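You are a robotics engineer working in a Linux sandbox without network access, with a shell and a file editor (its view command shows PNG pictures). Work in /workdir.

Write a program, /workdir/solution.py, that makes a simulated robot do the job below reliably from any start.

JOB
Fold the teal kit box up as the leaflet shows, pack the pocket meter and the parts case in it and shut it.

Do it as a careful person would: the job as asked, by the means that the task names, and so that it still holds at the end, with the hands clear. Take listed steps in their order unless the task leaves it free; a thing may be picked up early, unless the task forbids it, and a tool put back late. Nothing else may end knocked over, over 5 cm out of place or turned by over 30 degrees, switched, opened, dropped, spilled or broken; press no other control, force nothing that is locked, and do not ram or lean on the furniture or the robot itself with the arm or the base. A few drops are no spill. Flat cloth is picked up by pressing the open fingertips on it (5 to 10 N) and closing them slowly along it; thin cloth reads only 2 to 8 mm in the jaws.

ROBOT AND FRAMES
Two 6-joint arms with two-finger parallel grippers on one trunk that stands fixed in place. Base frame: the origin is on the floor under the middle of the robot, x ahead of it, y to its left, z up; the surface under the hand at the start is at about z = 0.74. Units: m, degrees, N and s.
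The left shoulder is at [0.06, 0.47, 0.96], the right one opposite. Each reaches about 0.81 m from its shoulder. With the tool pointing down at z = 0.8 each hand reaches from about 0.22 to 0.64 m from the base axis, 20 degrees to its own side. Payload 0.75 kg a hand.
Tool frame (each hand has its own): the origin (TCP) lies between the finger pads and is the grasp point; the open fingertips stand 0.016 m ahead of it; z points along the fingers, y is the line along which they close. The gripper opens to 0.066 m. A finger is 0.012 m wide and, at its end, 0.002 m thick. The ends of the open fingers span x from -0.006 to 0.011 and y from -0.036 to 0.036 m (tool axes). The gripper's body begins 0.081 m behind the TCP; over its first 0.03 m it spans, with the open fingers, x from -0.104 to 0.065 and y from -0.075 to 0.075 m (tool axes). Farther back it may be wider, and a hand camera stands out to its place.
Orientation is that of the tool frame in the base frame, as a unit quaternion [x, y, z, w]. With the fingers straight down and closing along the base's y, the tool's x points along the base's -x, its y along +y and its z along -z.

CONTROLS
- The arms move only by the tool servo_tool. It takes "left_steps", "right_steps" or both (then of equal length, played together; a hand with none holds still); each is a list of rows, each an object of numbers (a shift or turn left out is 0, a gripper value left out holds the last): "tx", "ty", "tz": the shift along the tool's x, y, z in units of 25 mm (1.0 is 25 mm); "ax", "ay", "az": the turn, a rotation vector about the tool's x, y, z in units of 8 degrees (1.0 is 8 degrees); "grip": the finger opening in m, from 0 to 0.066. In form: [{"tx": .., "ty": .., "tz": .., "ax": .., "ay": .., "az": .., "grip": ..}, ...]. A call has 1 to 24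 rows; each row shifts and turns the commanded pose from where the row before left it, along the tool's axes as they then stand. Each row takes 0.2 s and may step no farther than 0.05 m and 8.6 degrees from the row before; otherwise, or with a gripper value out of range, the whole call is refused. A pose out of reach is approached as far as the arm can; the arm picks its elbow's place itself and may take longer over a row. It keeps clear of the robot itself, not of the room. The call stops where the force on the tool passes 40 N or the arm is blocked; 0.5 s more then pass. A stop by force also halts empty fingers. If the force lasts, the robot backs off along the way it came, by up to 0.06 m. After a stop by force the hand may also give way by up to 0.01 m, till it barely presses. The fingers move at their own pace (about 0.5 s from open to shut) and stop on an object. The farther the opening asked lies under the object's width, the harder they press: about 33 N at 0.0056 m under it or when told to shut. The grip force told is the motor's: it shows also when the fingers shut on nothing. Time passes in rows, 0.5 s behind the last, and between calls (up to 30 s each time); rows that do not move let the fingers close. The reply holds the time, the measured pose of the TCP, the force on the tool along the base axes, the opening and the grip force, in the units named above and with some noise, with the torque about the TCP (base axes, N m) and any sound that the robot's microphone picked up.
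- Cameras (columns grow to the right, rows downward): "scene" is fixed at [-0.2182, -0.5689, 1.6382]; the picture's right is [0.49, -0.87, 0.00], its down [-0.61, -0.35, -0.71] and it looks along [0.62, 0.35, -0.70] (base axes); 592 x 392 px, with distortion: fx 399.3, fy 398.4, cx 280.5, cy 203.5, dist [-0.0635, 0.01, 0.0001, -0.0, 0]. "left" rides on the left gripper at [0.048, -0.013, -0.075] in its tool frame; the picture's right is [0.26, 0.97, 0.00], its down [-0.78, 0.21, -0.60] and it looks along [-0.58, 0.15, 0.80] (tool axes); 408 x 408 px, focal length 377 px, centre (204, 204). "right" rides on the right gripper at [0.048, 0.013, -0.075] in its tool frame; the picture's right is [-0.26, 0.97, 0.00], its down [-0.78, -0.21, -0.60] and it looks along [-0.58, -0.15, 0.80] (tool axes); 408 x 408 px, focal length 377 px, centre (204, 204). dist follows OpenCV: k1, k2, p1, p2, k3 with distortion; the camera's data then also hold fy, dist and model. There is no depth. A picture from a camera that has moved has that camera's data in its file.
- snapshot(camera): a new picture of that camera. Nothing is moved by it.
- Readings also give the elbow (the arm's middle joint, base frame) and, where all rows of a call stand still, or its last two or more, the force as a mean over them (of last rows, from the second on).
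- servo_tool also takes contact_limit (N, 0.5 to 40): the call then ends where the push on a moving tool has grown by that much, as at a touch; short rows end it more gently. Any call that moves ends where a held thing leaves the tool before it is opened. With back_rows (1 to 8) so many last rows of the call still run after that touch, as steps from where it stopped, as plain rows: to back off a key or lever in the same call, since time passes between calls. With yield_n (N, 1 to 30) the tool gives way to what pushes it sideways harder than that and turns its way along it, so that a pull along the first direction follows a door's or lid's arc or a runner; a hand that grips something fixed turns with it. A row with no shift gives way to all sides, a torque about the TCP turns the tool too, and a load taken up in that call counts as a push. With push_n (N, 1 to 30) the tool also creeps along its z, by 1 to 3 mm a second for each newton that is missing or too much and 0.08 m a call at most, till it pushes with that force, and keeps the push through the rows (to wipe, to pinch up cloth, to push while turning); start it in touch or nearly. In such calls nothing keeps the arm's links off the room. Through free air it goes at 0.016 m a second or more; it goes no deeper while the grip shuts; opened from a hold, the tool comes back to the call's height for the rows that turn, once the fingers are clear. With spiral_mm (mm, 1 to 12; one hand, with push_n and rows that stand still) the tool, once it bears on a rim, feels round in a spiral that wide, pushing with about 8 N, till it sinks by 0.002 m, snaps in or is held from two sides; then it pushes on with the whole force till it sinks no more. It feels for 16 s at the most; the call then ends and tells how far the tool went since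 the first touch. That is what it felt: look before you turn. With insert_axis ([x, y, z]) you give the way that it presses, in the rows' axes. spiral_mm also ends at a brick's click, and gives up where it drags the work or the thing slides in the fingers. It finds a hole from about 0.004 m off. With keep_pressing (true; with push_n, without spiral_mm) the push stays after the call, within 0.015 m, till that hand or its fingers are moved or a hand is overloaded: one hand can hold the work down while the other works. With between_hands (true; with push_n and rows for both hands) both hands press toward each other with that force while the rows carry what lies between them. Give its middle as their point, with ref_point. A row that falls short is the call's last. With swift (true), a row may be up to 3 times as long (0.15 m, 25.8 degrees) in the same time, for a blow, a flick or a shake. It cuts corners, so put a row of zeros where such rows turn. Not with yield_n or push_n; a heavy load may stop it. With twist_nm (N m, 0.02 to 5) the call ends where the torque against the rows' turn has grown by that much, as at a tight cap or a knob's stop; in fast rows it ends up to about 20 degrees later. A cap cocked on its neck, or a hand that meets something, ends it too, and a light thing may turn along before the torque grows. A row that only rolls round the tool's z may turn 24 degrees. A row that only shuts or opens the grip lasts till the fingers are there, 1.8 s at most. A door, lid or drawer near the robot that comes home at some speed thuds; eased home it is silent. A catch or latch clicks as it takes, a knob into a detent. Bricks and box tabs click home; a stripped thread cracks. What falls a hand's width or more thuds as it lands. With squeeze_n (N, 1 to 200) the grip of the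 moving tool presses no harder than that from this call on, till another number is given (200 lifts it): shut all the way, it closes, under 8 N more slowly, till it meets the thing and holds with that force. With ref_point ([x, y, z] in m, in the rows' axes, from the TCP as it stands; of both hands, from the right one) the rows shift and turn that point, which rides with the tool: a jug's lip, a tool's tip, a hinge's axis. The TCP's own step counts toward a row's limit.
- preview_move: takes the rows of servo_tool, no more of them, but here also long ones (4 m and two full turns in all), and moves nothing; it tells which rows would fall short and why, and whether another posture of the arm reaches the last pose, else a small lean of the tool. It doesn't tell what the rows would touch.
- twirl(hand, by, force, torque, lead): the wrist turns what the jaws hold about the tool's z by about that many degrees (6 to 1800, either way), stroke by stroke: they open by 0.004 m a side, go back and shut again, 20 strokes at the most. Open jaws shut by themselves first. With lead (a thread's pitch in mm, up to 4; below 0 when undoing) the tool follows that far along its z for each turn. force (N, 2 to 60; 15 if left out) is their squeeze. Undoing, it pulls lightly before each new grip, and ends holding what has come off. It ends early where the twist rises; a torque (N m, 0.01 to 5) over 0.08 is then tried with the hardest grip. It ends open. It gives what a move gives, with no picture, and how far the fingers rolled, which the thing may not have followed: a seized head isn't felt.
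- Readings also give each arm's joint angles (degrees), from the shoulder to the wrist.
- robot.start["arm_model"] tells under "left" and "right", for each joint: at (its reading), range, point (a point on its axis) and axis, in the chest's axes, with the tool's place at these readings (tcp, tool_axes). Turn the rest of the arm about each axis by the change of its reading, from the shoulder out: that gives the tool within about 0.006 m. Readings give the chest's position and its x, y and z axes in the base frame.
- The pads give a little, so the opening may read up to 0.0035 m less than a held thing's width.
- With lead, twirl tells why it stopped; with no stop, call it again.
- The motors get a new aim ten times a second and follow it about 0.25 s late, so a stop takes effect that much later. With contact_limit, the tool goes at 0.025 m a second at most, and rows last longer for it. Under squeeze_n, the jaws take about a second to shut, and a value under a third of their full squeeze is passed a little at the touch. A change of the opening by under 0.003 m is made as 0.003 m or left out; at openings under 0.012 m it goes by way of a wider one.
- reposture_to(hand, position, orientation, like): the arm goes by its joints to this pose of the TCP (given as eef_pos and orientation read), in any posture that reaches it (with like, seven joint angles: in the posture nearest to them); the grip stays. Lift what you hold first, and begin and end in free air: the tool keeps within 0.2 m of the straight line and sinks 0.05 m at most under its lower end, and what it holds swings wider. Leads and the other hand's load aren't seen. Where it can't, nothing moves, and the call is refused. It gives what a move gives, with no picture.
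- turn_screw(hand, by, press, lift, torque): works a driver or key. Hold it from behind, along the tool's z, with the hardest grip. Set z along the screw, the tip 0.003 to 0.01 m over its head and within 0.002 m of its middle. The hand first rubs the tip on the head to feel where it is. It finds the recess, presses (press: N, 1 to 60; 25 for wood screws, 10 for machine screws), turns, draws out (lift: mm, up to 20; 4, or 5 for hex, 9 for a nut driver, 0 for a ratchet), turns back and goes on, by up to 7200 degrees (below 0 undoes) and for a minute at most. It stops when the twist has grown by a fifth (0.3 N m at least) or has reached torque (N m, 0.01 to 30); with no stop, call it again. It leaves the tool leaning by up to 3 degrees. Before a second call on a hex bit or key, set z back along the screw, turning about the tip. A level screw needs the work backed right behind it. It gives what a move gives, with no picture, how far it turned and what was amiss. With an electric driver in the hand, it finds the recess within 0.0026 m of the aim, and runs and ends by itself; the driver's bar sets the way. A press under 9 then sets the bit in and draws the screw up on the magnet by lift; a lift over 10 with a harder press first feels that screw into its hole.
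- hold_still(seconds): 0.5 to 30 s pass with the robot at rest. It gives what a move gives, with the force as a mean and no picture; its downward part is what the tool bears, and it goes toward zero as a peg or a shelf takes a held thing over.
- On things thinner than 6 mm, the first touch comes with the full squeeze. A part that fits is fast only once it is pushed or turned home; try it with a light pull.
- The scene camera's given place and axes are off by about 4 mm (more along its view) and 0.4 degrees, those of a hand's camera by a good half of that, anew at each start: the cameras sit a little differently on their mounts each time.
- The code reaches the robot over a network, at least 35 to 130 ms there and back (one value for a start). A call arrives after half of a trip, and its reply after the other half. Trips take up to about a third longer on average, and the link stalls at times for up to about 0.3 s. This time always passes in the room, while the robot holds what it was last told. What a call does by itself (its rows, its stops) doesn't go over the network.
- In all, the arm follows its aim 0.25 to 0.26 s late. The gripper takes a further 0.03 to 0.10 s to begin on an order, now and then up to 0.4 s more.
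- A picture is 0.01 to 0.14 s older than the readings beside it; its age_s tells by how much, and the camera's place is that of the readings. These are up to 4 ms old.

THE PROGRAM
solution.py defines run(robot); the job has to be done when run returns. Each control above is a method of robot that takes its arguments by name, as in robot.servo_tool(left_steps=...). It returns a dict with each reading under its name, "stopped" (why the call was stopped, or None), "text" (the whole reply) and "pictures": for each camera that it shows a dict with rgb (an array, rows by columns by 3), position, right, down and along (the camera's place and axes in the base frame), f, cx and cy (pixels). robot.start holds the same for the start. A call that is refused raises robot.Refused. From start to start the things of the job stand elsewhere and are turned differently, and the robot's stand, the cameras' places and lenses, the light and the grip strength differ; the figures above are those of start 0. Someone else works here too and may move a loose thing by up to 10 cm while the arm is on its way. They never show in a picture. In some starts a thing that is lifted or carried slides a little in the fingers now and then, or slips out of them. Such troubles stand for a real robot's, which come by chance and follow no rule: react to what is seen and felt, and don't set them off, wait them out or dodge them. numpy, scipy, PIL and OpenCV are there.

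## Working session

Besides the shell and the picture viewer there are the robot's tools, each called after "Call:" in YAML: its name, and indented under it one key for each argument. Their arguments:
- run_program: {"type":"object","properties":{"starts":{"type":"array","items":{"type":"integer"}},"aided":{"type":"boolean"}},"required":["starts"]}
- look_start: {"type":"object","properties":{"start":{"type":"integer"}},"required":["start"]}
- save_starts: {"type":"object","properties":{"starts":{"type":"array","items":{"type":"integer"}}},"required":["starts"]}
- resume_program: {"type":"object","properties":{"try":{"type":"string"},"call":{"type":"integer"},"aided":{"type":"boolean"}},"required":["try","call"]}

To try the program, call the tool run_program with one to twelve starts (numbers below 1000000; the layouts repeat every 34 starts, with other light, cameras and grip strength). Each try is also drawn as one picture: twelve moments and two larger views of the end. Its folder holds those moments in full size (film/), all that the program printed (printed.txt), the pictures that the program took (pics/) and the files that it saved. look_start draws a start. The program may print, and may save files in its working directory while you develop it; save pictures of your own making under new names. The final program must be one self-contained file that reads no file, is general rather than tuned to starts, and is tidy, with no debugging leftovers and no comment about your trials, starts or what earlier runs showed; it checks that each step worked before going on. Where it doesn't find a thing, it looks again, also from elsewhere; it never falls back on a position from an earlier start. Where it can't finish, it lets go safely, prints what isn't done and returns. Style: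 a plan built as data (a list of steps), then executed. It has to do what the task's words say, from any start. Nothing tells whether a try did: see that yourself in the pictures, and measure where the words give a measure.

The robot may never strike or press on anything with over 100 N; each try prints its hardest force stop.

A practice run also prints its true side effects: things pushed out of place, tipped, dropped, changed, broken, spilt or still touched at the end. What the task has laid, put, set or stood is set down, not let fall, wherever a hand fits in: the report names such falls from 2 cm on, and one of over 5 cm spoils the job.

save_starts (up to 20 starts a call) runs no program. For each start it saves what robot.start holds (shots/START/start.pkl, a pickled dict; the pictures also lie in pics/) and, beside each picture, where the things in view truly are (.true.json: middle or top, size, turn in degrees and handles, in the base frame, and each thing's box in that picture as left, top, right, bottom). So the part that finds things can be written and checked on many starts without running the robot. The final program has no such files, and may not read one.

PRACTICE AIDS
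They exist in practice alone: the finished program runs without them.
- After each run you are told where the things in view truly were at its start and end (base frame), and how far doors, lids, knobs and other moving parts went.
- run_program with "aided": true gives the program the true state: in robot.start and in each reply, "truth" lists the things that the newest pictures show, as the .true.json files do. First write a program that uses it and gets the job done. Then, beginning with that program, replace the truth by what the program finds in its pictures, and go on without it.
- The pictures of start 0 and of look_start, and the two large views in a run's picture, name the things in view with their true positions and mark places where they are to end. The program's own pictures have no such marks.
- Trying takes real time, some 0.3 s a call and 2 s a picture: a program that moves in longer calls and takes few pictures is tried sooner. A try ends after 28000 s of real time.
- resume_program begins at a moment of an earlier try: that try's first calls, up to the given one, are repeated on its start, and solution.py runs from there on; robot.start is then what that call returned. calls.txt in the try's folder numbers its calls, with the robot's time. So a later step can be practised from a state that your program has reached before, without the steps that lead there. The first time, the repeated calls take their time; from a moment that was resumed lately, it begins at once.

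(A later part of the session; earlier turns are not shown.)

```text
truly, parts that move: teal kit box right back ear turns from 90 (shut) to 0 (open) degrees: 0 at the start, -28.8 to 151.3 on the way, 89.4 at the end; teal kit box right lid wing turns from 90 (shut) to 0 (open) degrees: 0 at the start, 0 to 147.6 on the way, 87.9 at the end; teal kit box right side turns from 90 (shut) to 0 (open) degrees: -0 at the start, -0 to 147 on the way, 89.7 at the end; teal kit box back wall turns from 90 (shut) to 0 (open) degrees: -0 at the start, -0.9 to 90.5 on the way, 87.3 at the end; teal kit box inner wall turns from 90 (shut) to 0 (open) degrees: 0 at the start, -0.1 to 110 on the way, 90.5 at the end; teal kit box wall top turns from 90 (shut) to 0 (open) degrees: 0 at the start, -0.2 to 97 on the way, 88.7 at the end; teal kit box right front ear turns from 90 (shut) to 0 (open) degrees: 0 at the start, -28.9 to 151.5 on the way, 89.6 at the end; teal kit box lid turns from 90 (shut) to 0 (open) degrees: 0 at the start, -10.6 to 91.3 on the way, 91.3 at the end

start 1078: the program ran to its end; ended at 1260 s after 445 calls; force stops 1, the hardest at 40 N; side effects: none; picture: runs/085_start1078/film.png
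truly, at the start (base frame, m): teal kit box middle [0.375, 0.044, 0.741], turned 163.0 degrees; pocket meter middle [0.458, 0.37, 0.748], turned 26.0 degrees; teal kit box inside top [0.374, 0.042, 0.743], turned 163.0 degrees; parts case middle [0.441, -0.351, 0.748], turned -151.0 degrees; teal kit box back wall middle [0.342, -0.062, 0.741], turned to -0.0 degrees (shut 90.0, open 0.0); teal kit box lid middle [0.31, -0.163, 0.741], turned to -0.0 degrees (shut 90.0, open 0.0); teal kit box left back ear middle [0.448, -0.095, 0.741], turned to 0.0 degrees (shut 90.0, open 0.0); teal kit box left lid wing middle [0.405, -0.197, 0.741], turned to 0.0 degrees (shut 90.0, open 0.0); teal kit box right back ear middle [0.236, -0.028, 0.741], turned to 0.0 degrees (shut 90.0, open 0.0); teal kit box right lid wing middle [0.212, -0.136, 0.741], turned to 0.0 degrees (shut 90.0, open 0.0); teal kit box right front ear middle [0.303, 0.185, 0.741], turned to -0.0 degrees (shut 90.0, open 0.0); teal kit box lid flap middle [0.279, -0.26, 0.741], turned to 0.0 degrees (shut 90.0, open 0.0); teal kit box left side middle [0.481, 0.011, 0.741], turned to 0.0 degrees (shut 90.0, open 0.0); teal kit box front wall middle [0.408, 0.15, 0.741], turned to -0.0 degrees (shut 90.0, open 0.0); teal kit box wall top middle [0.417, 0.177, 0.741], turned to -0.0 degrees (shut 90.0, open 0.0); teal kit box inner wall middle [0.425, 0.203, 0.741], turned to -0.0 degrees (shut 90.0, open 0.0)
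truly, at the end (base frame, m): teal kit box middle [0.375, 0.023, 0.741], turned 177.0 degrees; pocket meter middle [0.378, 0.054, 0.751], turned 86.0 degrees; teal kit box inside top [0.375, 0.021, 0.743], turned 177.0 degrees; parts case middle [0.373, -0.013, 0.751], turned -93.0 degrees; orange pulley middle [0.401, 0.525, 0.762], turned 180.0 degrees; teal kit box wall top middle [0.38, 0.106, 0.791], turned to 89.8 degrees (shut 90.0, open 0.0); teal kit box front wall middle [0.38, 0.109, 0.766], turned to 89.4 degrees (shut 90.0, open 0.0); pulley rest middle [0.4, 0.525, 0.745], turned -90.0 degrees; teal kit box back wall middle [0.37, -0.065, 0.766], turned to 87.3 degrees (shut 90.0, open 0.0); teal kit box right back ear middle [0.311, -0.057, 0.766], turned to 89.4 degrees (shut 90.0, open 0.0); teal kit box left back ear middle [0.429, -0.064, 0.766], turned to 89.4 degrees (shut 90.0, open 0.0); blue thumb nut middle [0.35, 0.61, 0.747], turned -90.0 degrees; teal kit box lid middle [0.375, 0.015, 0.792], turned to 91.9 degrees (shut 90.0, open 0.0); white bearing cap middle [0.439, 0.617, 0.762], turned -90.0 degrees; teal kit box right side middle [0.289, 0.028, 0.766], turned to 90.0 degrees (shut 90.0, open 0.0); white bearing post middle [0.511, 0.617, 0.773], turned -90.0 degrees
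truly, parts that move: teal kit box back wall turns from 90 (shut) to 0 (open) degrees: -0 at the start, -0.8 to 90.5 on the way, 87.3 at the end; teal kit box lid turns from 90 (shut) to 0 (open) degrees: -0 at the start, -0.1 to 92.4 on the way, 91.9 at the end; teal kit box left back ear turns from 90 (shut) to 0 (open) degrees: 0 at the start, -13 to 150.2 on the way, 89.4 at the end; teal kit box left lid wing turns from 90 (shut) to 0 (open) degrees: 0 at the start, -0.2 to 147.6 on the way, 88.1 at the end; teal kit box right back ear turns from 90 (shut) to 0 (open) degrees: 0 at the start, -41.1 to 151.2 on the way, 89.4 at the end; teal kit box right lid wing turns from 90 (shut) to 0 (open) degrees: 0 at the start, 0 to 148.6 on the way, 88.5 at the end; teal kit box right front ear turns from 90 (shut) to 0 (open) degrees: -0 at the start, -41.1 to 151.9 on the way, 89.6 at the end; teal kit box lid flap turns from 90 (shut) to 0 (open) degrees: 0 at the start, -16.7 to 136.3 on the way, 87.7 at the end

start 1080: the program ran to its end; ended at 1184 s after 434 calls; force stops 1, the hardest at 40 N; side effects: none; picture: runs/085_start1080/film.png
truly, at the start (base frame, m): teal kit box middle [0.359, 0.073, 0.741], turned -163.0 degrees; pocket meter middle [0.45, 0.335, 0.748], turned 65.0 degrees; teal kit box inside top [0.359, 0.071, 0.743], turned -163.0 degrees; parts case middle [0.478, -0.305, 0.748], turned -60.0 degrees; teal kit box left front ear middle [0.433, 0.213, 0.741], turned to -0.0 degrees (shut 90.0, open 0.0); teal kit box wall top middle [0.319, 0.206, 0.741], turned to -0.0 degrees (shut 90.0, open 0.0); teal kit box front wall middle [0.327, 0.179, 0.741], turned to -0.0 degrees (shut 90.0, open 0.0);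 teal kit box inner wall middle [0.311, 0.232, 0.741], turned to 0.0 degrees (shut 90.0, open 0.0); teal kit box left side middle [0.465, 0.105, 0.741], turned to 0.0 degrees (shut 90.0, open 0.0); teal kit box right lid wing middle [0.326, -0.167, 0.741], turned to 0.0 degrees (shut 90.0, open 0.0); teal kit box right back ear middle [0.284, -0.065, 0.741], turned to 0.0 degrees (shut 90.0, open 0.0); teal kit box lid middle [0.421, -0.135, 0.741], turned to 0.0 degrees (shut 90.0, open 0.0); teal kit box back wall middle [0.391, -0.034, 0.741], turned to -0.0 degrees (shut 90.0, open 0.0); teal kit box lid flap middle [0.451, -0.232, 0.741], turned to 0.0 degrees (shut 90.0, open 0.0); teal kit box left back ear middle [0.497, -0.001, 0.741], turned to 0.0 degrees (shut 90.0, open 0.0); teal kit box right side middle [0.252, 0.041, 0.741], turned to 0.0 degrees (shut 90.0, open 0.0)
truly, at the end (base frame, m): teal kit box middle [0.372, 0.039, 0.741], turned 180.0 degrees; pocket meter middle [0.373, 0.07, 0.751], turned 90.0 degrees; teal kit box inside top [0.372, 0.037, 0.743], turned 180.0 degrees; parts case middle [0.374, 0.002, 0.751], turned -90.0 degrees; teal kit box wall top middle [0.372, 0.122, 0.791], turned to 88.5 degrees (shut 90.0, open 0.0); teal kit box front wall middle [0.372, 0.126, 0.766], turned to 89.4 degrees (shut 90.0, open 0.0); pulley rest middle [0.35, 0.525, 0.745], turned -90.0 degrees; teal kit box lid flap middle [0.372, 0.114, 0.773], turned to 87.7 degrees (shut 90.0, open 0.0); teal kit box back wall middle [0.372, -0.049, 0.766], turned to 87.3 degrees (shut 90.0, open 0.0); teal kit box right back ear middle [0.313, -0.045, 0.766], turned to 89.4 degrees (shut 90.0, open 0.0); teal kit box lid middle [0.372, 0.031, 0.792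], turned to 91.8 degrees (shut 90.0, open 0.0); teal kit box right lid wing middle [0.289, 0.035, 0.773], turned to 88.2 degrees (shut 90.0, open 0.0); teal kit box right side middle [0.285, 0.039, 0.766], turned to 89.5 degrees (shut 90.0, open 0.0); teal kit box left back ear middle [0.431, -0.045, 0.766], turned to 89.4 degrees (shut 90.0, open 0.0); teal kit box left side middle [0.459, 0.038, 0.766], turned to 89.5 degrees (shut 90.0, open 0.0)
truly, parts that move: teal kit box left front ear turns from 90 (shut) to 0 (open) degrees: -0 at the start, -29.4 to 151.5 on the way, 89.6 at the end; teal kit box wall top turns from 90 (shut) to 0 (open) degrees: -0 at the start, -1.6 to 97.5 on the way, 88.5 at the end; teal kit box front wall turns from 90 (shut) to 0 (open) degrees: -0 at the start, -1.3 to 90.6 on the way, 89.4 at the end; teal kit box inner wall turns from 90 (shut) to 0 (open) degrees: 0 at the start, -1.4 to 109.5 on the way, 90.7 at the end; teal kit box left side turns from 90 (shut) to 0 (open) degrees: 0 at the start, 0 to 147.1 on the way, 89.5 at the end; teal kit box right lid wing turns from 90 (shut) to 0 (open) degrees: 0 at the start, 0 to 147.7 on the way, 88.2 at the end; teal kit box right back ear turns from 90 (shut) to 0 (open) degrees: 0 at the start, -25.1 to 151.5 on the way, 89.4 at the end; teal kit box lid turns from 90 (shut) to 0 (open) degrees: 0 at the start, -7.3 to 92.4 on the way, 91.8 at the end

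start 1081: the program ran to its end; ended at 1135 s after 416 calls; force stops 0; side effects: none; picture: runs/085_start1081/film.png
truly, at the start (base frame, m): teal kit box middle [0.358, 0.074, 0.741], turned 177.0 degrees; pocket meter middle [0.357, 0.365, 0.748], turned 106.0 degrees; teal kit box inside top [0.358, 0.072, 0.743], turned 177.0 degrees; parts case middle [0.357, -0.39, 0.748], turned -143.0 degrees; teal kit box lid middle [0.346, -0.143, 0.741], turned to 0.0 degrees (shut 90.0, open 0.0); teal kit box back wall middle [0.352, -0.037, 0.741], turned to -0.0 degrees (shut 90.0, open 0.0); teal kit box right lid wing middle [0.245, -0.141, 0.741], turned to 0.0 degrees (shut 90.0, open 0.0); teal kit box inner wall middle [0.368, 0.24, 0.741], turned to 0.0 degrees (shut 90.0, open 0.0); teal kit box right back ear middle [0.241, -0.031, 0.741], turned to 0.0 degrees (shut 90.0, open 0.0); teal kit box wall top middle [0.366, 0.213, 0.741], turned to -0.0 degrees (shut 90.0, open 0.0); teal kit box left front ear middle [0.476, 0.18, 0.741], turned to -0.0 degrees (shut 90.0, open 0.0); teal kit box left lid wing middle [0.447, -0.152, 0.741], turned to 0.0 degrees (shut 90.0, open 0.0); teal kit box front wall middle [0.365, 0.185, 0.741], turned to -0.0 degrees (shut 90.0, open 0.0); teal kit box left back ear middle [0.463, -0.043, 0.741], turned to 0.0 degrees (shut 90.0, open 0.0); teal kit box lid flap middle [0.341, -0.245, 0.741], turned to 0.0 degrees (shut 90.0, open 0.0); teal kit box right side middle [0.247, 0.08, 0.741], turned to 0.0 degrees (shut 90.0, open 0.0)
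truly, at the end (base frame, m): teal kit box middle [0.371, 0.031, 0.741], turned 178.0 degrees; pocket meter middle [0.37, 0.062, 0.751], turned -92.0 degrees; teal kit box inside top [0.371, 0.029, 0.743], turned 178.0 degrees; parts case middle [0.37, -0.013, 0.751], turned -92.0 degrees; teal kit box wall top middle [0.374, 0.114, 0.791], turned to 90.1 degrees (shut 90.0, open 0.0); orange pulley middle [0.301, 0.525, 0.762], turned 180.0 degrees; teal kit box front wall middle [0.374, 0.117, 0.766], turned to 89.4 degrees (shut 90.0, open 0.0); pulley rest middle [0.3, 0.525, 0.745], turned -90.0 degrees; teal kit box back wall middle [0.368, -0.057, 0.766], turned to 87.3 degrees (shut 90.0, open 0.0); teal kit box right back ear middle [0.309, -0.051, 0.766], turned to 89.4 degrees (shut 90.0, open 0.0); white bearing cap middle [0.339, 0.617, 0.762], turned -90.0 degrees; white bearing post middle [0.411, 0.617, 0.773], turned -90.0 degrees; teal kit box left back ear middle [0.427, -0.055, 0.766], turned to 89.4 degrees (shut 90.0, open 0.0); teal kit box lid middle [0.371, 0.023, 0.791], turned to 91.9 degrees (shut 90.0, open 0.0); teal kit box right side middle [0.284, 0.034, 0.766], turned to 89.5 degrees (shut 90.0, open 0.0); blue thumb nut middle [0.25, 0.61, 0.747], turned -90.0 degrees
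truly, parts that move: teal kit box lid turns from 90 (shut) to 0 (open) degrees: 0 at the start, -0.5 to 92.3 on the way, 91.9 at the end; teal kit box back wall turns from 90 (shut) to 0 (open) degrees: -0 at the start, -2.8 to 90.5 on the way, 87.3 at the end; teal kit box right lid wing turns from 90 (shut) to 0 (open) degrees: 0 at the start, 0 to 148.9 on the way, 88.6 at the end; teal kit box inner wall turns from 90 (shut) to 0 (open) degrees: 0 at the start, -1.5 to 109.5 on the way, 89.1 at the end; teal kit box right back ear turns from 90 (shut) to 0 (open) degrees: 0 at the start, -21 to 151.3 on the way, 89.4 at the end; teal kit box wall top turns from 90 (shut) to 0 (open) degrees: -0 at the start, -0.2 to 98 on the way, 90.1 at the end; teal kit box left front ear turns from 90 (shut) to 0 (open) degrees: -0 at the start, -27.9 to 149.4 on the way, 89.6 at the end; teal kit box left lid wing turns from 90 (shut) to 0 (open) degrees: 0 at the start, 0 to 150.1 on the way, 89.3 at the end

start 1083: the program ran to its end; ended at 1170 s after 421 calls; force stops 0; side effects: none; picture: runs/085_start1083/film.png
truly, at the start (base frame, m): teal kit box middle [0.375, 0.005, 0.741], turned -164.0 degrees; pocket meter middle [0.453, 0.308, 0.748], turned 0.0 degrees; teal kit box inside top [0.375, 0.004, 0.743], turned -164.0 degrees; parts case middle [0.323, -0.383, 0.748], turned 150.0 degrees; teal kit box front wall middle [0.345, 0.112, 0.741], turned to -0.0 degrees (shut 90.0, open 0.0); teal kit box wall top middle [0.337, 0.139, 0.741], turned to -0.0 degrees (shut 90.0, open 0.0); teal kit box inner wall middle [0.33, 0.166, 0.741], turned to 0.0 degrees (shut 90.0, open 0.0); teal kit box right front ear middle [0.238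, 0.084, 0.741], turned to -0.0 degrees (shut 90.0, open 0.0); teal kit box left front ear middle [0.451, 0.144, 0.741], turned to -0.0 degrees (shut 90.0, open 0.0); teal kit box right side middle [0.268, -0.025, 0.741], turned to 0.0 degrees (shut 90.0, open 0.0); teal kit box left side middle [0.482, 0.035, 0.741], turned to 0.0 degrees (shut 90.0, open 0.0); teal kit box right back ear middle [0.298, -0.131, 0.741], turned to 0.0 degrees (shut 90.0, open 0.0); teal kit box right lid wing middle [0.337, -0.234, 0.741], turned to 0.0 degrees (shut 90.0, open 0.0); teal kit box back wall middle [0.405, -0.102, 0.741], turned to -0.0 degrees (shut 90.0, open 0.0); teal kit box lid middle [0.434, -0.204, 0.741], turned to 0.0 degrees (shut 90.0, open 0.0); teal kit box left back ear middle [0.512, -0.071, 0.741], turned to 0.0 degrees (shut 90.0, open 0.0)
truly, at the end (base frame, m): teal kit box middle [0.37, 0.036, 0.741], turned -180.0 degrees; pocket meter middle [0.372, 0.067, 0.751], turned 90.0 degrees; teal kit box inside top [0.37, 0.035, 0.743], turned -180.0 degrees; parts case middle [0.371, -0.001, 0.751], turned 90.0 degrees; teal kit box wall top middle [0.37, 0.12, 0.791], turned to 89.2 degrees (shut 90.0, open 0.0); teal kit box front wall middle [0.37, 0.123, 0.766], turned to 89.4 degrees (shut 90.0, open 0.0); teal kit box back wall middle [0.37, -0.05, 0.766], turned to 90.5 degrees (shut 90.0, open 0.0); teal kit box right back ear middle [0.311, -0.047, 0.766], turned to 90.0 degrees (shut 90.0, open 0.0); teal kit box lid middle [0.37, 0.032, 0.787], turned to 91.9 degrees (shut 90.0, open 0.0); teal kit box right side middle [0.283, 0.036, 0.766], turned to 89.4 degrees (shut 90.0, open 0.0); teal kit box left back ear middle [0.429, -0.047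, 0.766], turned to 90.0 degrees (shut 90.0, open 0.0); teal kit box left side middle [0.457, 0.037, 0.766], turned to 89.4 degrees (shut 90.0, open 0.0); box leaflet middle [0.673, 0.061, 0.873], turned -99.0 degrees
truly, parts that move: teal kit box front wall turns from 90 (shut) to 0 (open) degrees: -0 at the start, -1.9 to 90.6 on the way, 89.4 at the end; teal kit box wall top turns from 90 (shut) to 0 (open) degrees: -0 at the start, -0.2 to 98.1 on the way, 89.2 at the end; teal kit box inner wall turns from 90 (shut) to 0 (open) degrees: 0 at the start, 0 to 109.1 on the way, 89.9 at the end; teal kit box right front ear turns from 90 (shut) to 0 (open) degrees: -0 at the start, -33.4 to 152.4 on the way, 89.6 at the end; teal kit box left front ear turns from 90 (shut) to 0 (open) degrees: -0 at the start, -28 to 150.8 on the way, 89.6 at the end; teal kit box right side turns from 90 (shut) to 0 (open) degrees: 0 at the start, 0 to 147.9 on the way, 89.4 at the end; teal kit box left side turns from 90 (shut) to 0 (open) degrees: 0 at the start, 0 to 146.8 on the way, 89.4 at the end; teal kit box right back ear turns from 90 (shut) to 0 (open) degrees: 0 at the start, -33.4 to 152.2 on the way, 90 at the end

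start 1084: the program ran to its end; ended at 1119 s after 410 calls; force stops 0; side effects: none; picture: runs/085_start1084/film.png
truly, at the start (base frame, m): teal kit box middle [0.37, 0.086, 0.741], turned -169.0 degrees; pocket meter middle [0.431, 0.355, 0.748], turned -58.0 degrees; teal kit box inside top [0.37, 0.085, 0.743], turned -169.0 degrees; parts case middle [0.38, -0.347, 0.748], turned -40.0 degrees; teal kit box front wall middle [0.349, 0.196, 0.741], turned to -0.0 degrees (shut 90.0, open 0.0); teal kit box wall top middle [0.343, 0.223, 0.741], turned to -0.0 degrees (shut 90.0, open 0.0); teal kit box right lid wing middle [0.313, -0.149, 0.741], turned to 0.0 degrees (shut 90.0, open 0.0); teal kit box inner wall middle [0.338, 0.25, 0.741], turned to 0.0 degrees (shut 90.0, open 0.0); teal kit box left front ear middle [0.458, 0.218, 0.741], turned to -0.0 degrees (shut 90.0, open 0.0); teal kit box lid middle [0.411, -0.127, 0.741], turned to 0.0 degrees (shut 90.0, open 0.0); teal kit box right back ear middle [0.282, -0.043, 0.741], turned to 0.0 degrees (shut 90.0, open 0.0); teal kit box left side middle [0.479, 0.107, 0.741], turned to 0.0 degrees (shut 90.0, open 0.0); teal kit box right front ear middle [0.24, 0.176, 0.741], turned to -0.0 degrees (shut 90.0, open 0.0); teal kit box back wall middle [0.391, -0.023, 0.741], turned to -0.0 degrees (shut 90.0, open 0.0); teal kit box lid flap middle [0.43, -0.227, 0.741], turned to 0.0 degrees (shut 90.0, open 0.0); teal kit box right side middle [0.261, 0.065, 0.741], turned to 0.0 degrees (shut 90.0, open 0.0)
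truly, at the end (base frame, m): teal kit box middle [0.369, 0.035, 0.741], turned 179.0 degrees; pocket meter middle [0.368, 0.065, 0.751], turned 89.0 degrees; teal kit box inside top [0.369, 0.033, 0.743], turned 179.0 degrees; parts case middle [0.367, -0.008, 0.751], turned -91.0 degrees; teal kit box wall top middle [0.371, 0.118, 0.791], turned to 88.4 degrees (shut 90.0, open 0.0); orange pulley middle [0.351, 0.525, 0.762], turned 180.0 degrees; teal kit box front wall middle [0.371, 0.122, 0.766], turned to 89.4 degrees (shut 90.0, open 0.0); pulley rest middle [0.35, 0.525, 0.745], turned -90.0 degrees; teal kit box back wall middle [0.367, -0.053, 0.766], turned to 87.3 degrees (shut 90.0, open 0.0); teal kit box right back ear middle [0.308, -0.047, 0.766], turned to 89.4 degrees (shut 90.0, open 0.0); white bearing cap middle [0.389, 0.617, 0.762], turned -90.0 degrees; blue thumb nut middle [0.3, 0.61, 0.747], turned -90.0 degrees; teal kit box lid middle [0.369, 0.028, 0.792], turned to 91.4 degrees (shut 90.0, open 0.0); teal kit box left back ear middle [0.426, -0.05, 0.766], turned to 89.4 degrees (shut 90.0, open 0.0); teal kit box right lid wing middle [0.287, 0.033, 0.773], turned to 88.8 degrees (shut 90.0, open 0.0); teal kit box right side middle [0.282, 0.037, 0.766], turned to 89.5 degrees (shut 90.0, open 0.0)
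truly, parts that move: teal kit box front wall turns from 90 (shut) to 0 (open) degrees: -0 at the start, -2.8 to 90.6 on the way, 89.4 at the end; teal kit box wall top turns from 90 (shut) to 0 (open) degrees: -0 at the start, -0.1 to 97.7 on the way, 88.4 at the end; teal kit box right lid wing turns from 90 (shut) to 0 (open) degrees: 0 at the start, 0 to 149.2 on the way, 88.8 at the end; teal kit box inner wall turns from 90 (shut) to 0 (open) degrees: 0 at the start, 0 to 107.3 on the way, 90.8 at the end; teal kit box left front ear turns from 90 (shut) to 0 (open) degrees: -0 at the start, -45.6 to 151.1 on the way, 89.6 at the end; teal kit box lid turns from 90 (shut) to 0 (open) degrees: 0 at the start, -5.9 to 91.9 on the way, 91.4 at the end; teal kit box right back ear turns from 90 (shut) to 0 (open) degrees: 0 at the start, -25.4 to 153.9 on the way, 89.4 at the end; teal kit box left side turns from 90 (shut) to 0 (open) degrees: 0 at the start, 0 to 150.9 on the way, 90.2 at the end

start 1085: the program ran to its end; ended at 1149 s after 413 calls; force stops 0; side effects: none; picture: runs/085_start1085/film.png
truly, at the start (base frame, m): teal kit box middle [0.414, 0.04, 0.742], turned 167.0 degrees; pocket meter middle [0.468, 0.354, 0.748], turned -61.0 degrees; teal kit box inside top [0.414, 0.038, 0.743], turned 167.0 degrees; parts case middle [0.377, -0.389, 0.748], turned 119.0 degrees; teal kit box back wall middle [0.389, -0.068, 0.742], turned to -0.1 degrees (shut 90.0, open 0.0); teal kit box lid middle [0.366, -0.172, 0.741], turned to 0.1 degrees (shut 90.0, open 0.0); teal kit box right front ear middle [0.331, 0.174, 0.742], turned to 0.0 degrees (shut 90.0, open 0.0); teal kit box right lid wing middle [0.267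, -0.152, 0.741], turned to 0.0 degrees (shut 90.0, open 0.0); teal kit box right side middle [0.306, 0.065, 0.742], turned to -0.0 degrees (shut 90.0, open 0.0); teal kit box front wall middle [0.439, 0.148, 0.742], turned to 0.0 degrees (shut 90.0, open 0.0); teal kit box wall top middle [0.446, 0.176, 0.742], turned to 0.0 degrees (shut 90.0, open 0.0); teal kit box inner wall middle [0.452, 0.202, 0.742], turned to 0.0 degrees (shut 90.0, open 0.0); teal kit box left lid wing middle [0.463, -0.198, 0.741], turned to 0.0 degrees (shut 90.0, open 0.0); teal kit box lid flap middle [0.343, -0.271, 0.741], turned to -0.0 degrees (shut 90.0, open 0.0); teal kit box left back ear middle [0.498, -0.093, 0.742], turned to -0.0 degrees (shut 90.0, open 0.0); teal kit box left front ear middle [0.548, 0.125, 0.742], turned to 0.0 degrees (shut 90.0, open 0.0)
truly, at the end (base frame, m): teal kit box middle [0.378, 0.035, 0.741], turned 179.0 degrees; pocket meter middle [0.377, 0.064, 0.751], turned 89.0 degrees; teal kit box inside top [0.377, 0.033, 0.743], turned 179.0 degrees; parts case middle [0.374, -0.006, 0.751], turned 89.0 degrees; orange pulley middle [0.401, 0.475, 0.762], turned 180.0 degrees; pulley rest middle [0.4, 0.475, 0.745], turned -90.0 degrees; teal kit box wall top middle [0.38, 0.118, 0.791], turned to 88.2 degrees (shut 90.0, open 0.0); teal kit box front wall middle [0.38, 0.122, 0.766], turned to 89.4 degrees (shut 90.0, open 0.0); blue thumb nut middle [0.35, 0.56, 0.747], turned -90.0 degrees; white bearing cap middle [0.439, 0.567, 0.762], turned -90.0 degrees; teal kit box back wall middle [0.375, -0.052, 0.766], turned to 90.3 degrees (shut 90.0, open 0.0); teal kit box right back ear middle [0.316, -0.047, 0.766], turned to 89.8 degrees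 (shut 90.0, open 0.0); white bearing post middle [0.511, 0.567, 0.773], turned -90.0 degrees; teal kit box lid middle [0.377, 0.03, 0.787], turned to 92.0 degrees (shut 90.0, open 0.0); teal kit box right side middle [0.291, 0.037, 0.766], turned to 89.5 degrees (shut 90.0, open 0.0); teal kit box left back ear middle [0.435, -0.05, 0.766], turned to 89.8 degrees (shut 90.0, open 0.0)
truly, parts that move: teal kit box back wall turns from 90 (shut) to 0 (open) degrees: -0.1 at the start, -1.3 to 90.5 on the way, 90.3 at the end; teal kit box lid turns from 90 (shut) to 0 (open) degrees: 0.1 at the start, -9.9 to 92 on the way, 92 at the end; teal kit box right front ear turns from 90 (shut) to 0 (open) degrees: 0 at the start, -28.3 to 151.3 on the way, 89.6 at the end; teal kit box right lid wing turns from 90 (shut) to 0 (open) degrees: 0 at the start, 0 to 148.1 on the way, 88.3 at the end; teal kit box right side turns from 90 (shut) to 0 (open) degrees: -0 at the start, -0 to 146.8 on the way, 89.5 at the end; teal kit box front wall turns from 90 (shut) to 0 (open) degrees: 0 at the start, -3.8 to 90.5 on the way, 89.4 at the end; teal kit box wall top turns from 90 (shut) to 0 (open) degrees: 0 at the start, -0.1 to 98.2 on the way, 88.2 at the end; teal kit box inner wall turns from 90 (shut) to 0 (open) degrees: 0 at the start, -0.2 to 109.3 on the way, 91 at the end

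start 1069: the program ran to its end; ended at 1554 s after 507 calls; force stops 1, the hardest at 40 N; side effects: none; picture: runs/085_start1069/film.png
truly, at the start (base frame, m): teal kit box middle [0.398, 0.018, 0.741], turned 156.0 degrees; pocket meter middle [0.366, 0.356, 0.748], turned 156.0 degrees; teal kit box inside top [0.398, 0.017, 0.743], turned 156.0 degrees; parts case middle [0.478, -0.325, 0.748], turned -111.0 degrees; teal kit box back wall middle [0.353, -0.083, 0.741], turned to -0.0 degrees (shut 90.0, open 0.0); teal kit box right front ear middle [0.343, 0.166, 0.741], turned to -0.0 degrees (shut 90.0, open 0.0); teal kit box lid middle [0.309, -0.18, 0.741], turned to -0.0 degrees (shut 90.0, open 0.0); teal kit box wall top middle [0.455, 0.145, 0.741], turned to -0.0 degrees (shut 90.0, open 0.0); teal kit box inner wall middle [0.467, 0.17, 0.741], turned to -0.0 degrees (shut 90.0, open 0.0); teal kit box front wall middle [0.444, 0.12, 0.741], turned to -0.0 degrees (shut 90.0, open 0.0); teal kit box left back ear middle [0.454, -0.128, 0.741], turned to 0.0 degrees (shut 90.0, open 0.0); teal kit box left lid wing middle [0.4, -0.224, 0.741], turned to 0.0 degrees (shut 90.0, open 0.0); teal kit box lid flap middle [0.268, -0.273, 0.741], turned to 0.0 degrees (shut 90.0, open 0.0); teal kit box left side middle [0.5, -0.028, 0.741], turned to 0.0 degrees (shut 90.0, open 0.0); teal kit box left front ear middle [0.546, 0.075, 0.741], turned to -0.0 degrees (shut 90.0, open 0.0); orange pulley middle [0.401, 0.525, 0.762], turned 180.0 degrees
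truly, at the end (base frame, m): teal kit box middle [0.36, 0.053, 0.741], turned 179.0 degrees; pocket meter middle [0.357, 0.082, 0.751], turned -92.0 degrees; teal kit box inside top [0.36, 0.051, 0.743], turned 179.0 degrees; parts case middle [0.353, 0.012, 0.751], turned -92.0 degrees; teal kit box lid flap middle [0.353, -0.235, 0.813], turned to 80.7 degrees (shut 90.0, open 0.0); teal kit box right lid wing middle [0.273, -0.156, 0.787], turned to 90.3 degrees (shut 90.0, open 0.0); teal kit box lid middle [0.355, -0.16, 0.768], turned to 16.7 degrees (shut 90.0, open 0.0); teal kit box left lid wing middle [0.437, -0.159, 0.787], turned to 88.3 degrees (shut 90.0, open 0.0); teal kit box wall top middle [0.361, 0.136, 0.791], turned to 85.7 degrees (shut 90.0, open 0.0); teal kit box front wall middle [0.362, 0.14, 0.766], turned to 89.4 degrees (shut 90.0, open 0.0); teal kit box inner wall middle [0.361, 0.132, 0.767], turned to 93.4 degrees (shut 90.0, open 0.0); orange pulley middle [0.401, 0.525, 0.762], turned 180.0 degrees; pulley rest middle [0.4, 0.525, 0.745], turned -90.0 degrees; teal kit box back wall middle [0.357, -0.058, 0.742], turned to 1.4 degrees (shut 90.0, open 0.0); teal kit box right side middle [0.273, 0.055, 0.766], turned to 89.0 degrees (shut 90.0, open 0.0); blue thumb nut middle [0.35, 0.61, 0.747], turned -90.0 degrees
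truly, parts that move: teal kit box back wall turns from 90 (shut) to 0 (open) degrees: -0 at the start, -1.4 to 21 on the way, 1.4 at the end; teal kit box right front ear turns from 90 (shut) to 0 (open) degrees: -0 at the start, -24.6 to 152.8 on the way, 89.6 at the end; teal kit box lid turns from 90 (shut) to 0 (open) degrees: -0 at the start, -0.2 to 82 on the way, 16.7 at the end; teal kit box wall top turns from 90 (shut) to 0 (open) degrees: -0 at the start, -0.2 to 98.1 on the way, 85.7 at the end; teal kit box inner wall turns from 90 (shut) to 0 (open) degrees: -0 at the start, -1.3 to 109.5 on the way, 93.4 at the end; teal kit box front wall turns from 90 (shut) to 0 (open) degrees: -0 at the start, -1.3 to 90.6 on the way, 89.4 at the end; teal kit box left back ear turns from 90 (shut) to 0 (open) degrees: 0 at the start, -27.9 to 149.7 on the way, 79.9 at the end; teal kit box left lid wing turns from 90 (shut) to 0 (open) degrees: 0 at the start, -1.5 to 147.9 on the way, 88.3 at the end

start 1071: the program ran to its end; ended at 1062 s after 384 calls; force stops 0; side effects: none; picture: runs/085_start1071/film.png
truly, at the start (base frame, m): teal kit box middle [0.337, 0.001, 0.742], turned 156.0 degrees; pocket meter middle [0.505, 0.225, 0.748], turned 29.0 degrees; teal kit box inside top [0.337, -0.001, 0.743], turned 156.0 degrees; parts case middle [0.565, -0.462, 0.748], turned 98.0 degrees; teal kit box left back ear middle [0.395, -0.145, 0.742], turned to -0.0 degrees (shut 90.0, open 0.0); teal kit box left lid wing middle [0.342, -0.241, 0.741], turned to 0.0 degrees (shut 90.0, open 0.0); teal kit box front wall middle [0.382, 0.103, 0.742], turned to 0.0 degrees (shut 90.0, open 0.0); teal kit box wall top middle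 [0.393, 0.129, 0.742], turned to 0.0 degrees (shut 90.0, open 0.0); teal kit box lid middle [0.251, -0.198, 0.741], turned to 0.1 degrees (shut 90.0, open 0.0); teal kit box back wall middle [0.293, -0.101, 0.742], turned to -0.1 degrees (shut 90.0, open 0.0); teal kit box inner wall middle [0.404, 0.154, 0.742], turned to 0.0 degrees (shut 90.0, open 0.0); teal kit box right front ear middle [0.281, 0.148, 0.742], turned to 0.0 degrees (shut 90.0, open 0.0); teal kit box right side middle [0.236, 0.045, 0.742], turned to -0.0 degrees (shut 90.0, open 0.0); teal kit box left front ear middle [0.484, 0.06, 0.742], turned to 0.0 degrees (shut 90.0, open 0.0); teal kit box left side middle [0.439, -0.043, 0.742], turned to -0.0 degrees (shut 90.0, open 0.0); teal kit box lid flap middle [0.21, -0.291, 0.741], turned to -0.0 degrees (shut 90.0, open 0.0)
truly, at the end (base frame, m): teal kit box middle [0.359, 0.04, 0.741], turned -179.0 degrees; pocket meter middle [0.522, 0.375, 0.748], turned 0.0 degrees; teal kit box inside top [0.359, 0.038, 0.743], turned -179.0 degrees; parts case middle [0.565, -0.462, 0.748], turned 98.0 degrees; teal kit box lid flap middle [0.363, -0.279, 0.742], turned to 0.1 degrees (shut 90.0, open 0.0); teal kit box wall top middle [0.358, 0.157, 0.784], turned to 43.2 degrees (shut 90.0, open 0.0); teal kit box inner wall middle [0.358, 0.133, 0.795], turned to 65.8 degrees (shut 90.0, open 0.0); teal kit box lid middle [0.362, -0.177, 0.742], turned to -0.0 degrees (shut 90.0, open 0.0); teal kit box right lid wing middle [0.261, -0.182, 0.742], turned to 0.1 degrees (shut 90.0, open 0.0); white bearing cap middle [0.389, 0.517, 0.762], turned -90.0 degrees; teal kit box front wall middle [0.358, 0.142, 0.761], turned to 51.9 degrees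 (shut 90.0, open 0.0); teal kit box right front ear middle [0.3, 0.123, 0.768], turned to 89.2 degrees (shut 90.0, open 0.0); white bearing post middle [0.461, 0.517, 0.773], turned -90.0 degrees; teal kit box left front ear middle [0.417, 0.124, 0.767], turned to 89.2 degrees (shut 90.0, open 0.0); teal kit box left lid wing middle [0.463, -0.179, 0.742], turned to 0.1 degrees (shut 90.0, open 0.0); green brush holder middle [0.384, 0.573, 0.777], turned -90.0 degrees
truly, parts that move: teal kit box left back ear turns from 90 (shut) to 0 (open) degrees: -0 at the start, -27 to 149.2 on the way, 88.5 at the end; teal kit box left lid wing turns from 90 (shut) to 0 (open) degrees: 0 at the start, 0 to 0.2 on the way, 0.1 at the end; teal kit box front wall turns from 90 (shut) to 0 (open) degrees: 0 at the start, -1.1 to 90.6 on the way, 51.9 at the end; teal kit box wall top turns from 90 (shut) to 0 (open) degrees: 0 at the start, -1.6 to 97.4 on the way, 43.2 at the end; teal kit box lid turns from 90 (shut) to 0 (open) degrees: 0.1 at the start, -0.3 to 1.6 on the way, -0 at the end; teal kit box back wall turns from 90 (shut) to 0 (open) degrees: -0.1 at the start, -1.5 to 0.6 on the way, 0 at the end; teal kit box inner wall turns from 90 (shut) to 0 (open) degrees: 0 at the start, -1.2 to 112.9 on the way, 65.8 at the end; teal kit box right front ear turns from 90 (shut) to 0 (open) degrees: 0 at the start, -25 to 152.6 on the way, 89.2 at the end

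start 1079: the program ran to its end; ended at 1168 s after 417 calls; force stops 0; side effects: none; picture: runs/085_start1079/film.png
truly, at the start (base frame, m): teal kit box middle [0.29, 0.16, 0.742], turned 173.0 degrees; pocket meter middle [0.382, 0.427, 0.748], turned 102.0 degrees; teal kit box inside top [0.29, 0.159, 0.743], turned 173.0 degrees; parts case middle [0.382, -0.233, 0.748], turned -48.0 degrees; teal kit box back wall middle [0.278, 0.05, 0.742], turned to -0.1 degrees (shut 90.0, open 0.0); teal kit box lid middle [0.266, -0.055, 0.741], turned to 0.1 degrees (shut 90.0, open 0.0); teal kit box inner wall middle [0.309, 0.326, 0.742], turned to 0.0 degrees (shut 90.0, open 0.0); teal kit box left back ear middle [0.388, 0.038, 0.742], turned to -0.0 degrees (shut 90.0, open 0.0); teal kit box left lid wing middle [0.366, -0.07, 0.741], turned to 0.0 degrees (shut 90.0, open 0.0); teal kit box wall top middle [0.306, 0.299, 0.742], turned to 0.0 degrees (shut 90.0, open 0.0); teal kit box right back ear middle [0.168, 0.063, 0.742], turned to -0.0 degrees (shut 90.0, open 0.0); teal kit box right lid wing middle [0.165, -0.047, 0.741], turned to 0.0 degrees (shut 90.0, open 0.0); teal kit box front wall middle [0.303, 0.271, 0.742], turned to 0.0 degrees (shut 90.0, open 0.0); teal kit box left front ear middle [0.414, 0.26, 0.742], turned to 0.0 degrees (shut 90.0, open 0.0); teal kit box lid flap middle [0.254, -0.156, 0.741], turned to -0.0 degrees (shut 90.0, open 0.0); teal kit box left side middle [0.401, 0.148, 0.742], turned to -0.0 degrees (shut 90.0, open 0.0)
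truly, at the end (base frame, m): teal kit box middle [0.368, 0.041, 0.741], turned 180.0 degrees; pocket meter middle [0.364, 0.073, 0.751], turned -90.0 degrees; teal kit box inside top [0.368, 0.04, 0.743], turned 180.0 degrees; parts case middle [0.368, 0.0, 0.751], turned -90.0 degrees; teal kit box wall top middle [0.369, 0.125, 0.791], turned to 88.7 degrees (shut 90.0, open 0.0); teal kit box front wall middle [0.369, 0.128, 0.766], turned to 89.4 degrees (shut 90.0, open 0.0); teal kit box lid middle [0.368, 0.034, 0.792], turned to 91.7 degrees (shut 90.0, open 0.0); teal kit box back wall middle [0.368, -0.047, 0.766], turned to 87.3 degrees (shut 90.0, open 0.0); teal kit box right lid wing middle [0.286, 0.038, 0.773], turned to 87.8 degrees (shut 90.0, open 0.0); teal kit box right side middle [0.282, 0.041, 0.766], turned to 89.7 degrees (shut 90.0, open 0.0); teal kit box right back ear middle [0.309, -0.042, 0.766], turned to 89.4 degrees (shut 90.0, open 0.0); teal kit box left back ear middle [0.427, -0.042, 0.766], turned to 89.4 degrees (shut 90.0, open 0.0); teal kit box left side middle [0.455, 0.041, 0.766], turned to 89.7 degrees (shut 90.0, open 0.0); white bearing cap middle [0.339, 0.667, 0.762], turned -90.0 degrees; white bearing post middle [0.411, 0.667, 0.773], turned -90.0 degrees; motor parts holder middle [0.375, 0.695, 0.75], turned -90.0 degrees
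truly, parts that move: teal kit box back wall turns from 90 (shut) to 0 (open) degrees: -0.1 at the start, -0.6 to 90.5 on the way, 87.3 at the end; teal kit box lid turns from 90 (shut) to 0 (open) degrees: 0.1 at the start, -4.2 to 92.1 on the way, 91.7 at the end; teal kit box inner wall turns from 90 (shut) to 0 (open) degrees: 0 at the start, -0.1 to 109.2 on the way, 90.4 at the end; teal kit box left back ear turns from 90 (shut) to 0 (open) degrees: -0 at the start, -28.4 to 149.1 on the way, 89.4 at the end; teal kit box left lid wing turns from 90 (shut) to 0 (open) degrees: 0 at the start, -0.7 to 147.8 on the way, 87.9 at the end; teal kit box wall top turns from 90 (shut) to 0 (open) degrees: 0 at the start, -0.4 to 98.1 on the way, 88.7 at the end; teal kit box right back ear turns from 90 (shut) to 0 (open) degrees: -0 at the start, -27.9 to 152.1 on the way, 89.4 at the end; teal kit box right lid wing turns from 90 (shut) to 0 (open) degrees: 0 at the start, 0 to 146.9 on the way, 87.8 at the end
```

```bash
cd /workdir && ./s 085 2>&1 | cut -c1-200 | grep -v "held thing left" | head -120
```

```text
== 085_start1069
  acts 18:2 21:2 28:5
  [19] >> #277 stopped in row 5 (right hand): the force on the tool passed its limit at 40 N (the readings are from after the stop); the comma
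  [19] !! roll the front over the ears: the move was stopped: stopped in row 5 (right hand): the force on the tool passed its limit at 40 N
  [19] poor track #285 0.78
  [19] poor track #286 0.78
  [19] poor track #288 0.70
  [19] poor track #289 0.67
  [19] poor track #291 0.77
  [19] poor track #292 0.77
  [20] >> #297 heard: click, click
  [28] !! Not done: shut the lid
  [28] end #507 1554s real 2092s cpu 131s
== 085_start1071
  acts 8:2 18:2 20:6
  [0] >> #31 right hand out of reach, approached as far as the arm can: row 19 (row 19: the arm would meet the robot's body; short by 0.005 m
  [0] >> #32 right hand out of reach, approached as far as the arm can: row 1 (row 1: the arm would meet the robot's body; short by 0.007 m a
  [14] poor track #182 0.76
  [14] poor track #183 0.73
  [20] poor track #359 0.76
  [20] poor track #360 0.76
  [20] poor track #378 0.72
  [20] poor track #379 0.72
  [20] !! Not done: lock the front; prise up the lid; raise the lid; fold in the far wing; fold in the near wing; fold in the flap; pack the
  [20] end #384 1062s real 1480s cpu 103s
== 085_start1073
  acts 21:2
  [19] >> #272 heard: click, click
  [28] !! The box is folded, packed and shut.
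  [28] end #415 1194s real 1670s cpu 81s
== 085_start1075
  acts 3:2 18:5 21:2 24:2
  [3] !! put the pocket meter out of the way: the pocket meter is no longer where it was seen
  [19] >> #313 heard: click, click
  [24] >> #371 right hand out of reach, approached as far as the arm can: row 21 (row 21: the arm would meet the robot's body; short by 0.008 
  [24] >> #374 right hand out of reach, approached as far as the arm can: row 1 (row 1: the arm would meet the robot's body; short by 0.007 m 
  [24] >> #375 right hand out of reach, approached as far as the arm can: row 2 (row 2: the arm would meet the robot's body; short by 0.002 m 
  [28] !! The box is folded, packed and shut.
  [28] end #467 1284s real 1738s cpu 89s
== 085_start1077
  acts 4:2 21:2
  [4] !! put the parts case out of the way: the parts case is not in the fingers
  [19] >> #271 heard: click, click
  [28] !! The box is folded, packed and shut.
  [28] end #416 1183s real 1694s cpu 78s
== 085_start1078
  acts 9:2 19:2 27:2
  [14] poor track #199 0.77
  [14] poor track #200 0.78
  [19] >> #272 stopped in row 7 (right hand): the force on the tool passed its limit at 40 N (the readings are from after the stop); the comma
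  [19] !! roll the front over the ears: the move was stopped: stopped in row 7 (right hand): the force on the tool passed its limit at 40 N
  [19] >> #295 heard: click, click
  [27] !! pack the parts case: the parts case is no longer where it was seen
  [28] !! The box is folded, packed and shut.
  [28] end #445 1260s real 1713s cpu 99s
== 085_start1079
  acts 21:2
  [19] >> #274 heard: click, click
  [28] !! The box is folded, packed and shut.
  [28] end #417 1168s real 1646s cpu 80s
== 085_start1080
  acts 18:2 21:3
  [19] >> #272 heard: click, click
  [21] >> #299 stopped in row 7 (right hand): the force on the tool passed its limit at 40 N (the readings are from after the stop); the comma
  [21] !! prise up the lid: the move was stopped: stopped in row 7 (right hand): the force on the tool passed its limit at 40 N (the reading
  [28] !! The box is folded, packed and shut.
  [28] end #434 1184s real 1597s cpu 81s
== 085_start1081
  acts 18:2 21:2
  [19] >> #271 heard: click, click
  [28] !! The box is folded, packed and shut.
  [28] end #416 1134s real 1542s cpu 77s
== 085_start1083
  acts 11:2 21:2
  [19] >> #275 heard: click, click
  [28] !! The box is folded, packed and shut.
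  [28] end #421 1170s real 1570s cpu 79s
== 085_start1084
  acts 21:2
  [19] >> #265 heard: click, click
  [28] !! The box is folded, packed and shut.
  [28] end #410 1119s real 1497s cpu 74s
== 085_start1085
  acts 21:2
  [19] >> #267 heard: click, click
  [28] !! The box is folded, packed and shut.
  [28] end #413 1149s real 1536s cpu 78s
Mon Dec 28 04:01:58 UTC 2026
```

```bash
cd /workdir && sed -n '/^18 #/,/^21 #/p' runs/085_start1071/out.txt | cut -c1-190 | head -50; echo; sed -n '/^19 #/,/^20 #/p' runs/085_start1071/verb.txt | grep " l tip" | cut -c1-230 | head -24
```

```text
18 #234 665s prise up the front
   look #238 0.96 pose [372 41] -0.3 err [-0.0 0.6] 0.7 fs=88 ffe=90 fbe=90? ns=88 nfe=92 nbe=91
   look #244 0.93 pose [373 40] -0.1 err [1.3 0.3] 0.9 fs=89 ffe=90 fbe=90 ns=87 nfe=91 nbe=91
   act #244
   look #252 0.95 pose [371 40] -0.5 err [-0.7 0.7] 0.5 fw=4 iw=-3 fs=88 ffe=90 fbe=90 ns=86 nfe=91 nbe=91
   act #252
   look #260 0.96 pose [372 38] -0.8 err [-0.1 0.5] 0.2 fw=12 fs=88 ffe=90 fbe=90 ns=86 nfe=91 nbe=91
19 #260 721s roll the front over the ears
   act #260
   look #284 0.99 pose [375 36] -1.4 err [2.1 -2.4] 0.6 fw=90 wt=79/70 iw=98/108 fs=90 ffe=90 fbe=90 ns=88/90 nfe=91/90 nbe=91
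20 #284 789s lock the front
   act #285
   look #292 0.96 pose [374 39] -1.6 err [0.3 0.9] 0.4 fw=53/52 wt=59/50 iw=55/65 fs=88 ffe=90 fbe=90? ns=87 nfe=91 nbe=92
   act #292
   look #307 0.96 pose [372 38] -1.5 err [0.9 0.0] 0.5 fw=53 wt=54/47 iw=57/65 fs=88 ffe=90 fbe=89 ns=87 nfe=91/89 nbe=92
   act #308
   look #335 0.98 pose [371 34] -1.3 err [1.4 -2.5] -0.3 fw=89 wt=79/70 iw=98/109 fs=88 ffe=90 fbe=89 ns=88 nfe=91/90 nbe=93/91
   act #336
   look #343 0.96 pose [371 36] -1.3 err [0.7 0.2] -0.3 fw=53 wt=58/51 iw=56/66 fs=88 ffe=90 fbe=90? ns=87 nfe=91 nbe=93/91
   act #343
   poor track #359 0.76
   poor track #360 0.76
   look #362 0.93 pose [366 38] 0.2 err [0.6 -0.3] 0.2 fw=50/52 wt=50 iw=66 fs=89 ffe=90 fbe=90 ns=85/87 nfe=91/88 nbe=93/91
   act #363
   poor track #378 0.72
   poor track #379 0.72
   look #381 0.93 pose [359 41] 1.0 err [0.5 -0.4] 0.0 fw=50/52 wt=50/43 iw=61/66 fs=89 ffe=90 fbe=90 ns=85/87 nfe=91/89 nbe=93/91
   !! Not done: lock the front; prise up the lid; raise the lid; fold in the far wing; fold in the near wing; fold in the flap; pack the
end #384 1062s real 1480s cpu 103s

#261 726s approach/fly l tip [-5.8 215.5 46.9] err [-5.8 0.5 -1.6] F [5 0 4] w0.0 q [-12 25 127 -71 46 50] | [ 0.372  0.038 -1.   ] fw=12 fs=87 ffe=89 fbe=89 ns=87 nfe=91 nbe=91
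#262 727s approach/move l tip [-1.3 204.6 7.9] err [-1.3 -0.4 -0.6] F [-9 4 7] w0.0 q [-14 33 125 -78 44 58] | [ 0.372  0.038 -1.   ] fw=12 fs=87 ffe=89 fbe=89 ns=87 nfe=91 nbe=91
#265 741s act/roll_front l tip [-0.5 74.2 3.4] err [-0.5 -1.3 0.9] F [-0 1 10] w26.2 q [-49 41 88 1 51 -48] | [ 0.373  0.037 -2.   ] fw=89 wt=97 iw=62 fs=90 ffe=90 fbe=89 ns=90 nfe=90 nbe=91
#266 744s roll_front/seat_front l tip [-0.4 81.6 4.4] err [-0.4 -1.4 1.4] F [-2 0 2] w10.6 q [-49 40 90 1 49 -47] | [ 0.373  0.038 -2.   ] fw=90 wt=70 iw=108 fs=90 ffe=90 fbe=89 ns=90 nfe=90 nbe=91
#267 745s roll_front/seat_front l tip [-0.3 82.1 4.4] err [-0.3 -0.9 1.4] F [-4 2 0] w10.2 q [-49 40 90 2 50 -47] | [ 0.373  0.037 -2.   ] fw=90 wt=70 iw=109 fs=90 ffe=90 fbe=89 ns=90 nfe=90 nbe=91
#268 747s roll_front/seat_front l tip [3.8 80.3 16.0] err [3.8 -2.7 4.0] F [-2 2 -9] w20.2 q [-49 39 89 2 51 -47] | [ 0.373  0.037 -2.   ] fw=90 wt=70 iw=109 fs=90 ffe=90 fbe=89 ns=90 nfe=90 nbe=91
#269 750s roll_front/seat_front l tip [1.4 82.5 5.9] err [1.4 -0.5 -0.1] F [8 -8 4] w10.2 q [-48 40 89 2 50 -47] | [ 0.373  0.037 -2.   ] fw=90 wt=70 iw=109 fs=90 ffe=90 fbe=89 ns=90 nfe=90 nbe=91
#270 751s roll_front/seat_front l tip [-0.8 84.4 4.8] err [-0.8 1.4 -1.2] F [1 -1 -2] w20.2 q [-49 40 90 2 50 -47] | [ 0.373  0.037 -2.   ] fw=90 wt=70 iw=109 fs=90 ffe=90 fbe=89 ns=90 nfe=90 nbe=91
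#271 759s roll_front/seat_front l tip [0.8 82.5 3.9] err [0.8 -0.5 0.9] F [-1 0 0] w9.0 q [-49 40 89 2 50 -47] | [ 0.373  0.037 -2.   ] fw=90 wt=71 iw=109 fs=90 ffe=90 fbe=89 ns=90 nfe=90 nbe=91
#272 760s roll_front/seat_front l tip [0.6 82.6 4.0] err [0.6 -0.4 1.0] F [-4 4 0] w8.6 q [-49 40 89 2 50 -47] | [ 0.373  0.037 -2.   ] fw=90 wt=71 iw=109 fs=90 ffe=90 fbe=89 ns=90 nfe=90 nbe=91
#273 762s roll_front/seat_front l tip [1.5 82.0 13.8] err [1.5 -1.0 1.8] F [1 -1 -10] w19.5 q [-49 39 89 2 51 -47] | [ 0.373  0.037 -2.   ] fw=90 wt=70 iw=109 fs=90 ffe=90 fbe=89 ns=90 nfe=90 nbe=91
#274 765s roll_front/seat_front l tip [1.0 82.3 8.9] err [1.0 -0.7 2.9] F [-1 2 6] w9.9 q [-49 40 89 2 50 -47] | [ 0.373  0.037 -2.   ] fw=90 wt=70 iw=109 fs=90 ffe=90 fbe=89 ns=90 nfe=90 nbe=91
#275 766s roll_front/seat_front l tip [-0.3 83.4 7.2] err [-0.3 0.4 1.2] F [-8 9 -0] w19.8 q [-49 40 90 2 50 -48] | [ 0.373  0.038 -2.   ] fw=90 wt=70 iw=109 fs=90 ffe=90 fbe=89 ns=90 nfe=90 nbe=91
#276 774s roll_front/seat_front l tip [-1.7 82.9 2.8] err [-1.7 -0.1 -0.2] F [0 -1 0] w9.0 q [-49 40 90 2 49 -47] | [ 0.373  0.038 -2.   ] fw=90 wt=71 iw=109 fs=90 ffe=90 fbe=89 ns=90 nfe=90 nbe=91
#277 775s roll_front/seat_front l tip [-1.7 82.9 2.8] err [-1.7 -0.1 -0.2] F [-2 2 -0] w9.0 q [-49 40 90 2 49 -47] | [ 0.373  0.038 -2.   ] fw=90 wt=71 iw=109 fs=90 ffe=90 fbe=89 ns=90 nfe=90 nbe=91
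#278 777s roll_front/seat_front l tip [1.1 82.3 14.5] err [1.1 -0.7 2.5] F [2 -2 -10] w19.8 q [-49 39 90 2 50 -48] | [ 0.373  0.038 -2.   ] fw=90 wt=70 iw=108 fs=90 ffe=90 fbe=89 ns=90 nfe=90 nbe=91
#279 780s roll_front/seat_front l tip [0.8 82.0 10.2] err [0.8 -1.0 4.2] F [-1 1 8] w9.9 q [-49 40 89 2 50 -47] | [ 0.373  0.038 -2.   ] fw=90 wt=70 iw=109 fs=90 ffe=90 fbe=89 ns=90 nfe=90 nbe=91
#280 781s roll_front/seat_front l tip [-0.4 83.9 7.2] err [-0.4 0.9 1.2] F [-7 7 -1] w19.8 q [-49 40 90 2 50 -47] | [ 0.373  0.038 -2.   ] fw=90 wt=70 iw=109 fs=90 ffe=90 fbe=89 ns=90 nfe=90 nbe=91
#281 782s roll_front/seat_front l tip [1.4 80.9 7.8] err [1.4 -0.1 1.8] F [-2 2 -1] w30.1 q [-49 40 89 2 50 -48] | [ 0.373  0.038 -2.   ] fw=90 wt=70 iw=108 fs=90 ffe=90 fbe=89 ns=90 nfe=90 nbe=91
#282 784s seat_front/rise l tip [2.6 77.8 89.8] err [2.6 -3.2 3.8] F [2 -2 -8] w30.1 q [-49 32 86 2 61 -48] | [ 0.373  0.038 -2.   ] fw=90 wt=70 iw=108 fs=90 ffe=90 fbe=89 ns=90 nfe=90 nbe=91
#283 789s view/fly l tip [-89.2 179.9 158.9] err [-0.1 -2.6 2.4] F [7 -13 -4] w65.9 q [-65 6 117 30 65 7] | [ 0.373  0.038 -2.   ] fw=90 wt=70 iw=108 fs=90 ffe=90 fbe=89 ns=90 nfe=90 nbe=91
```

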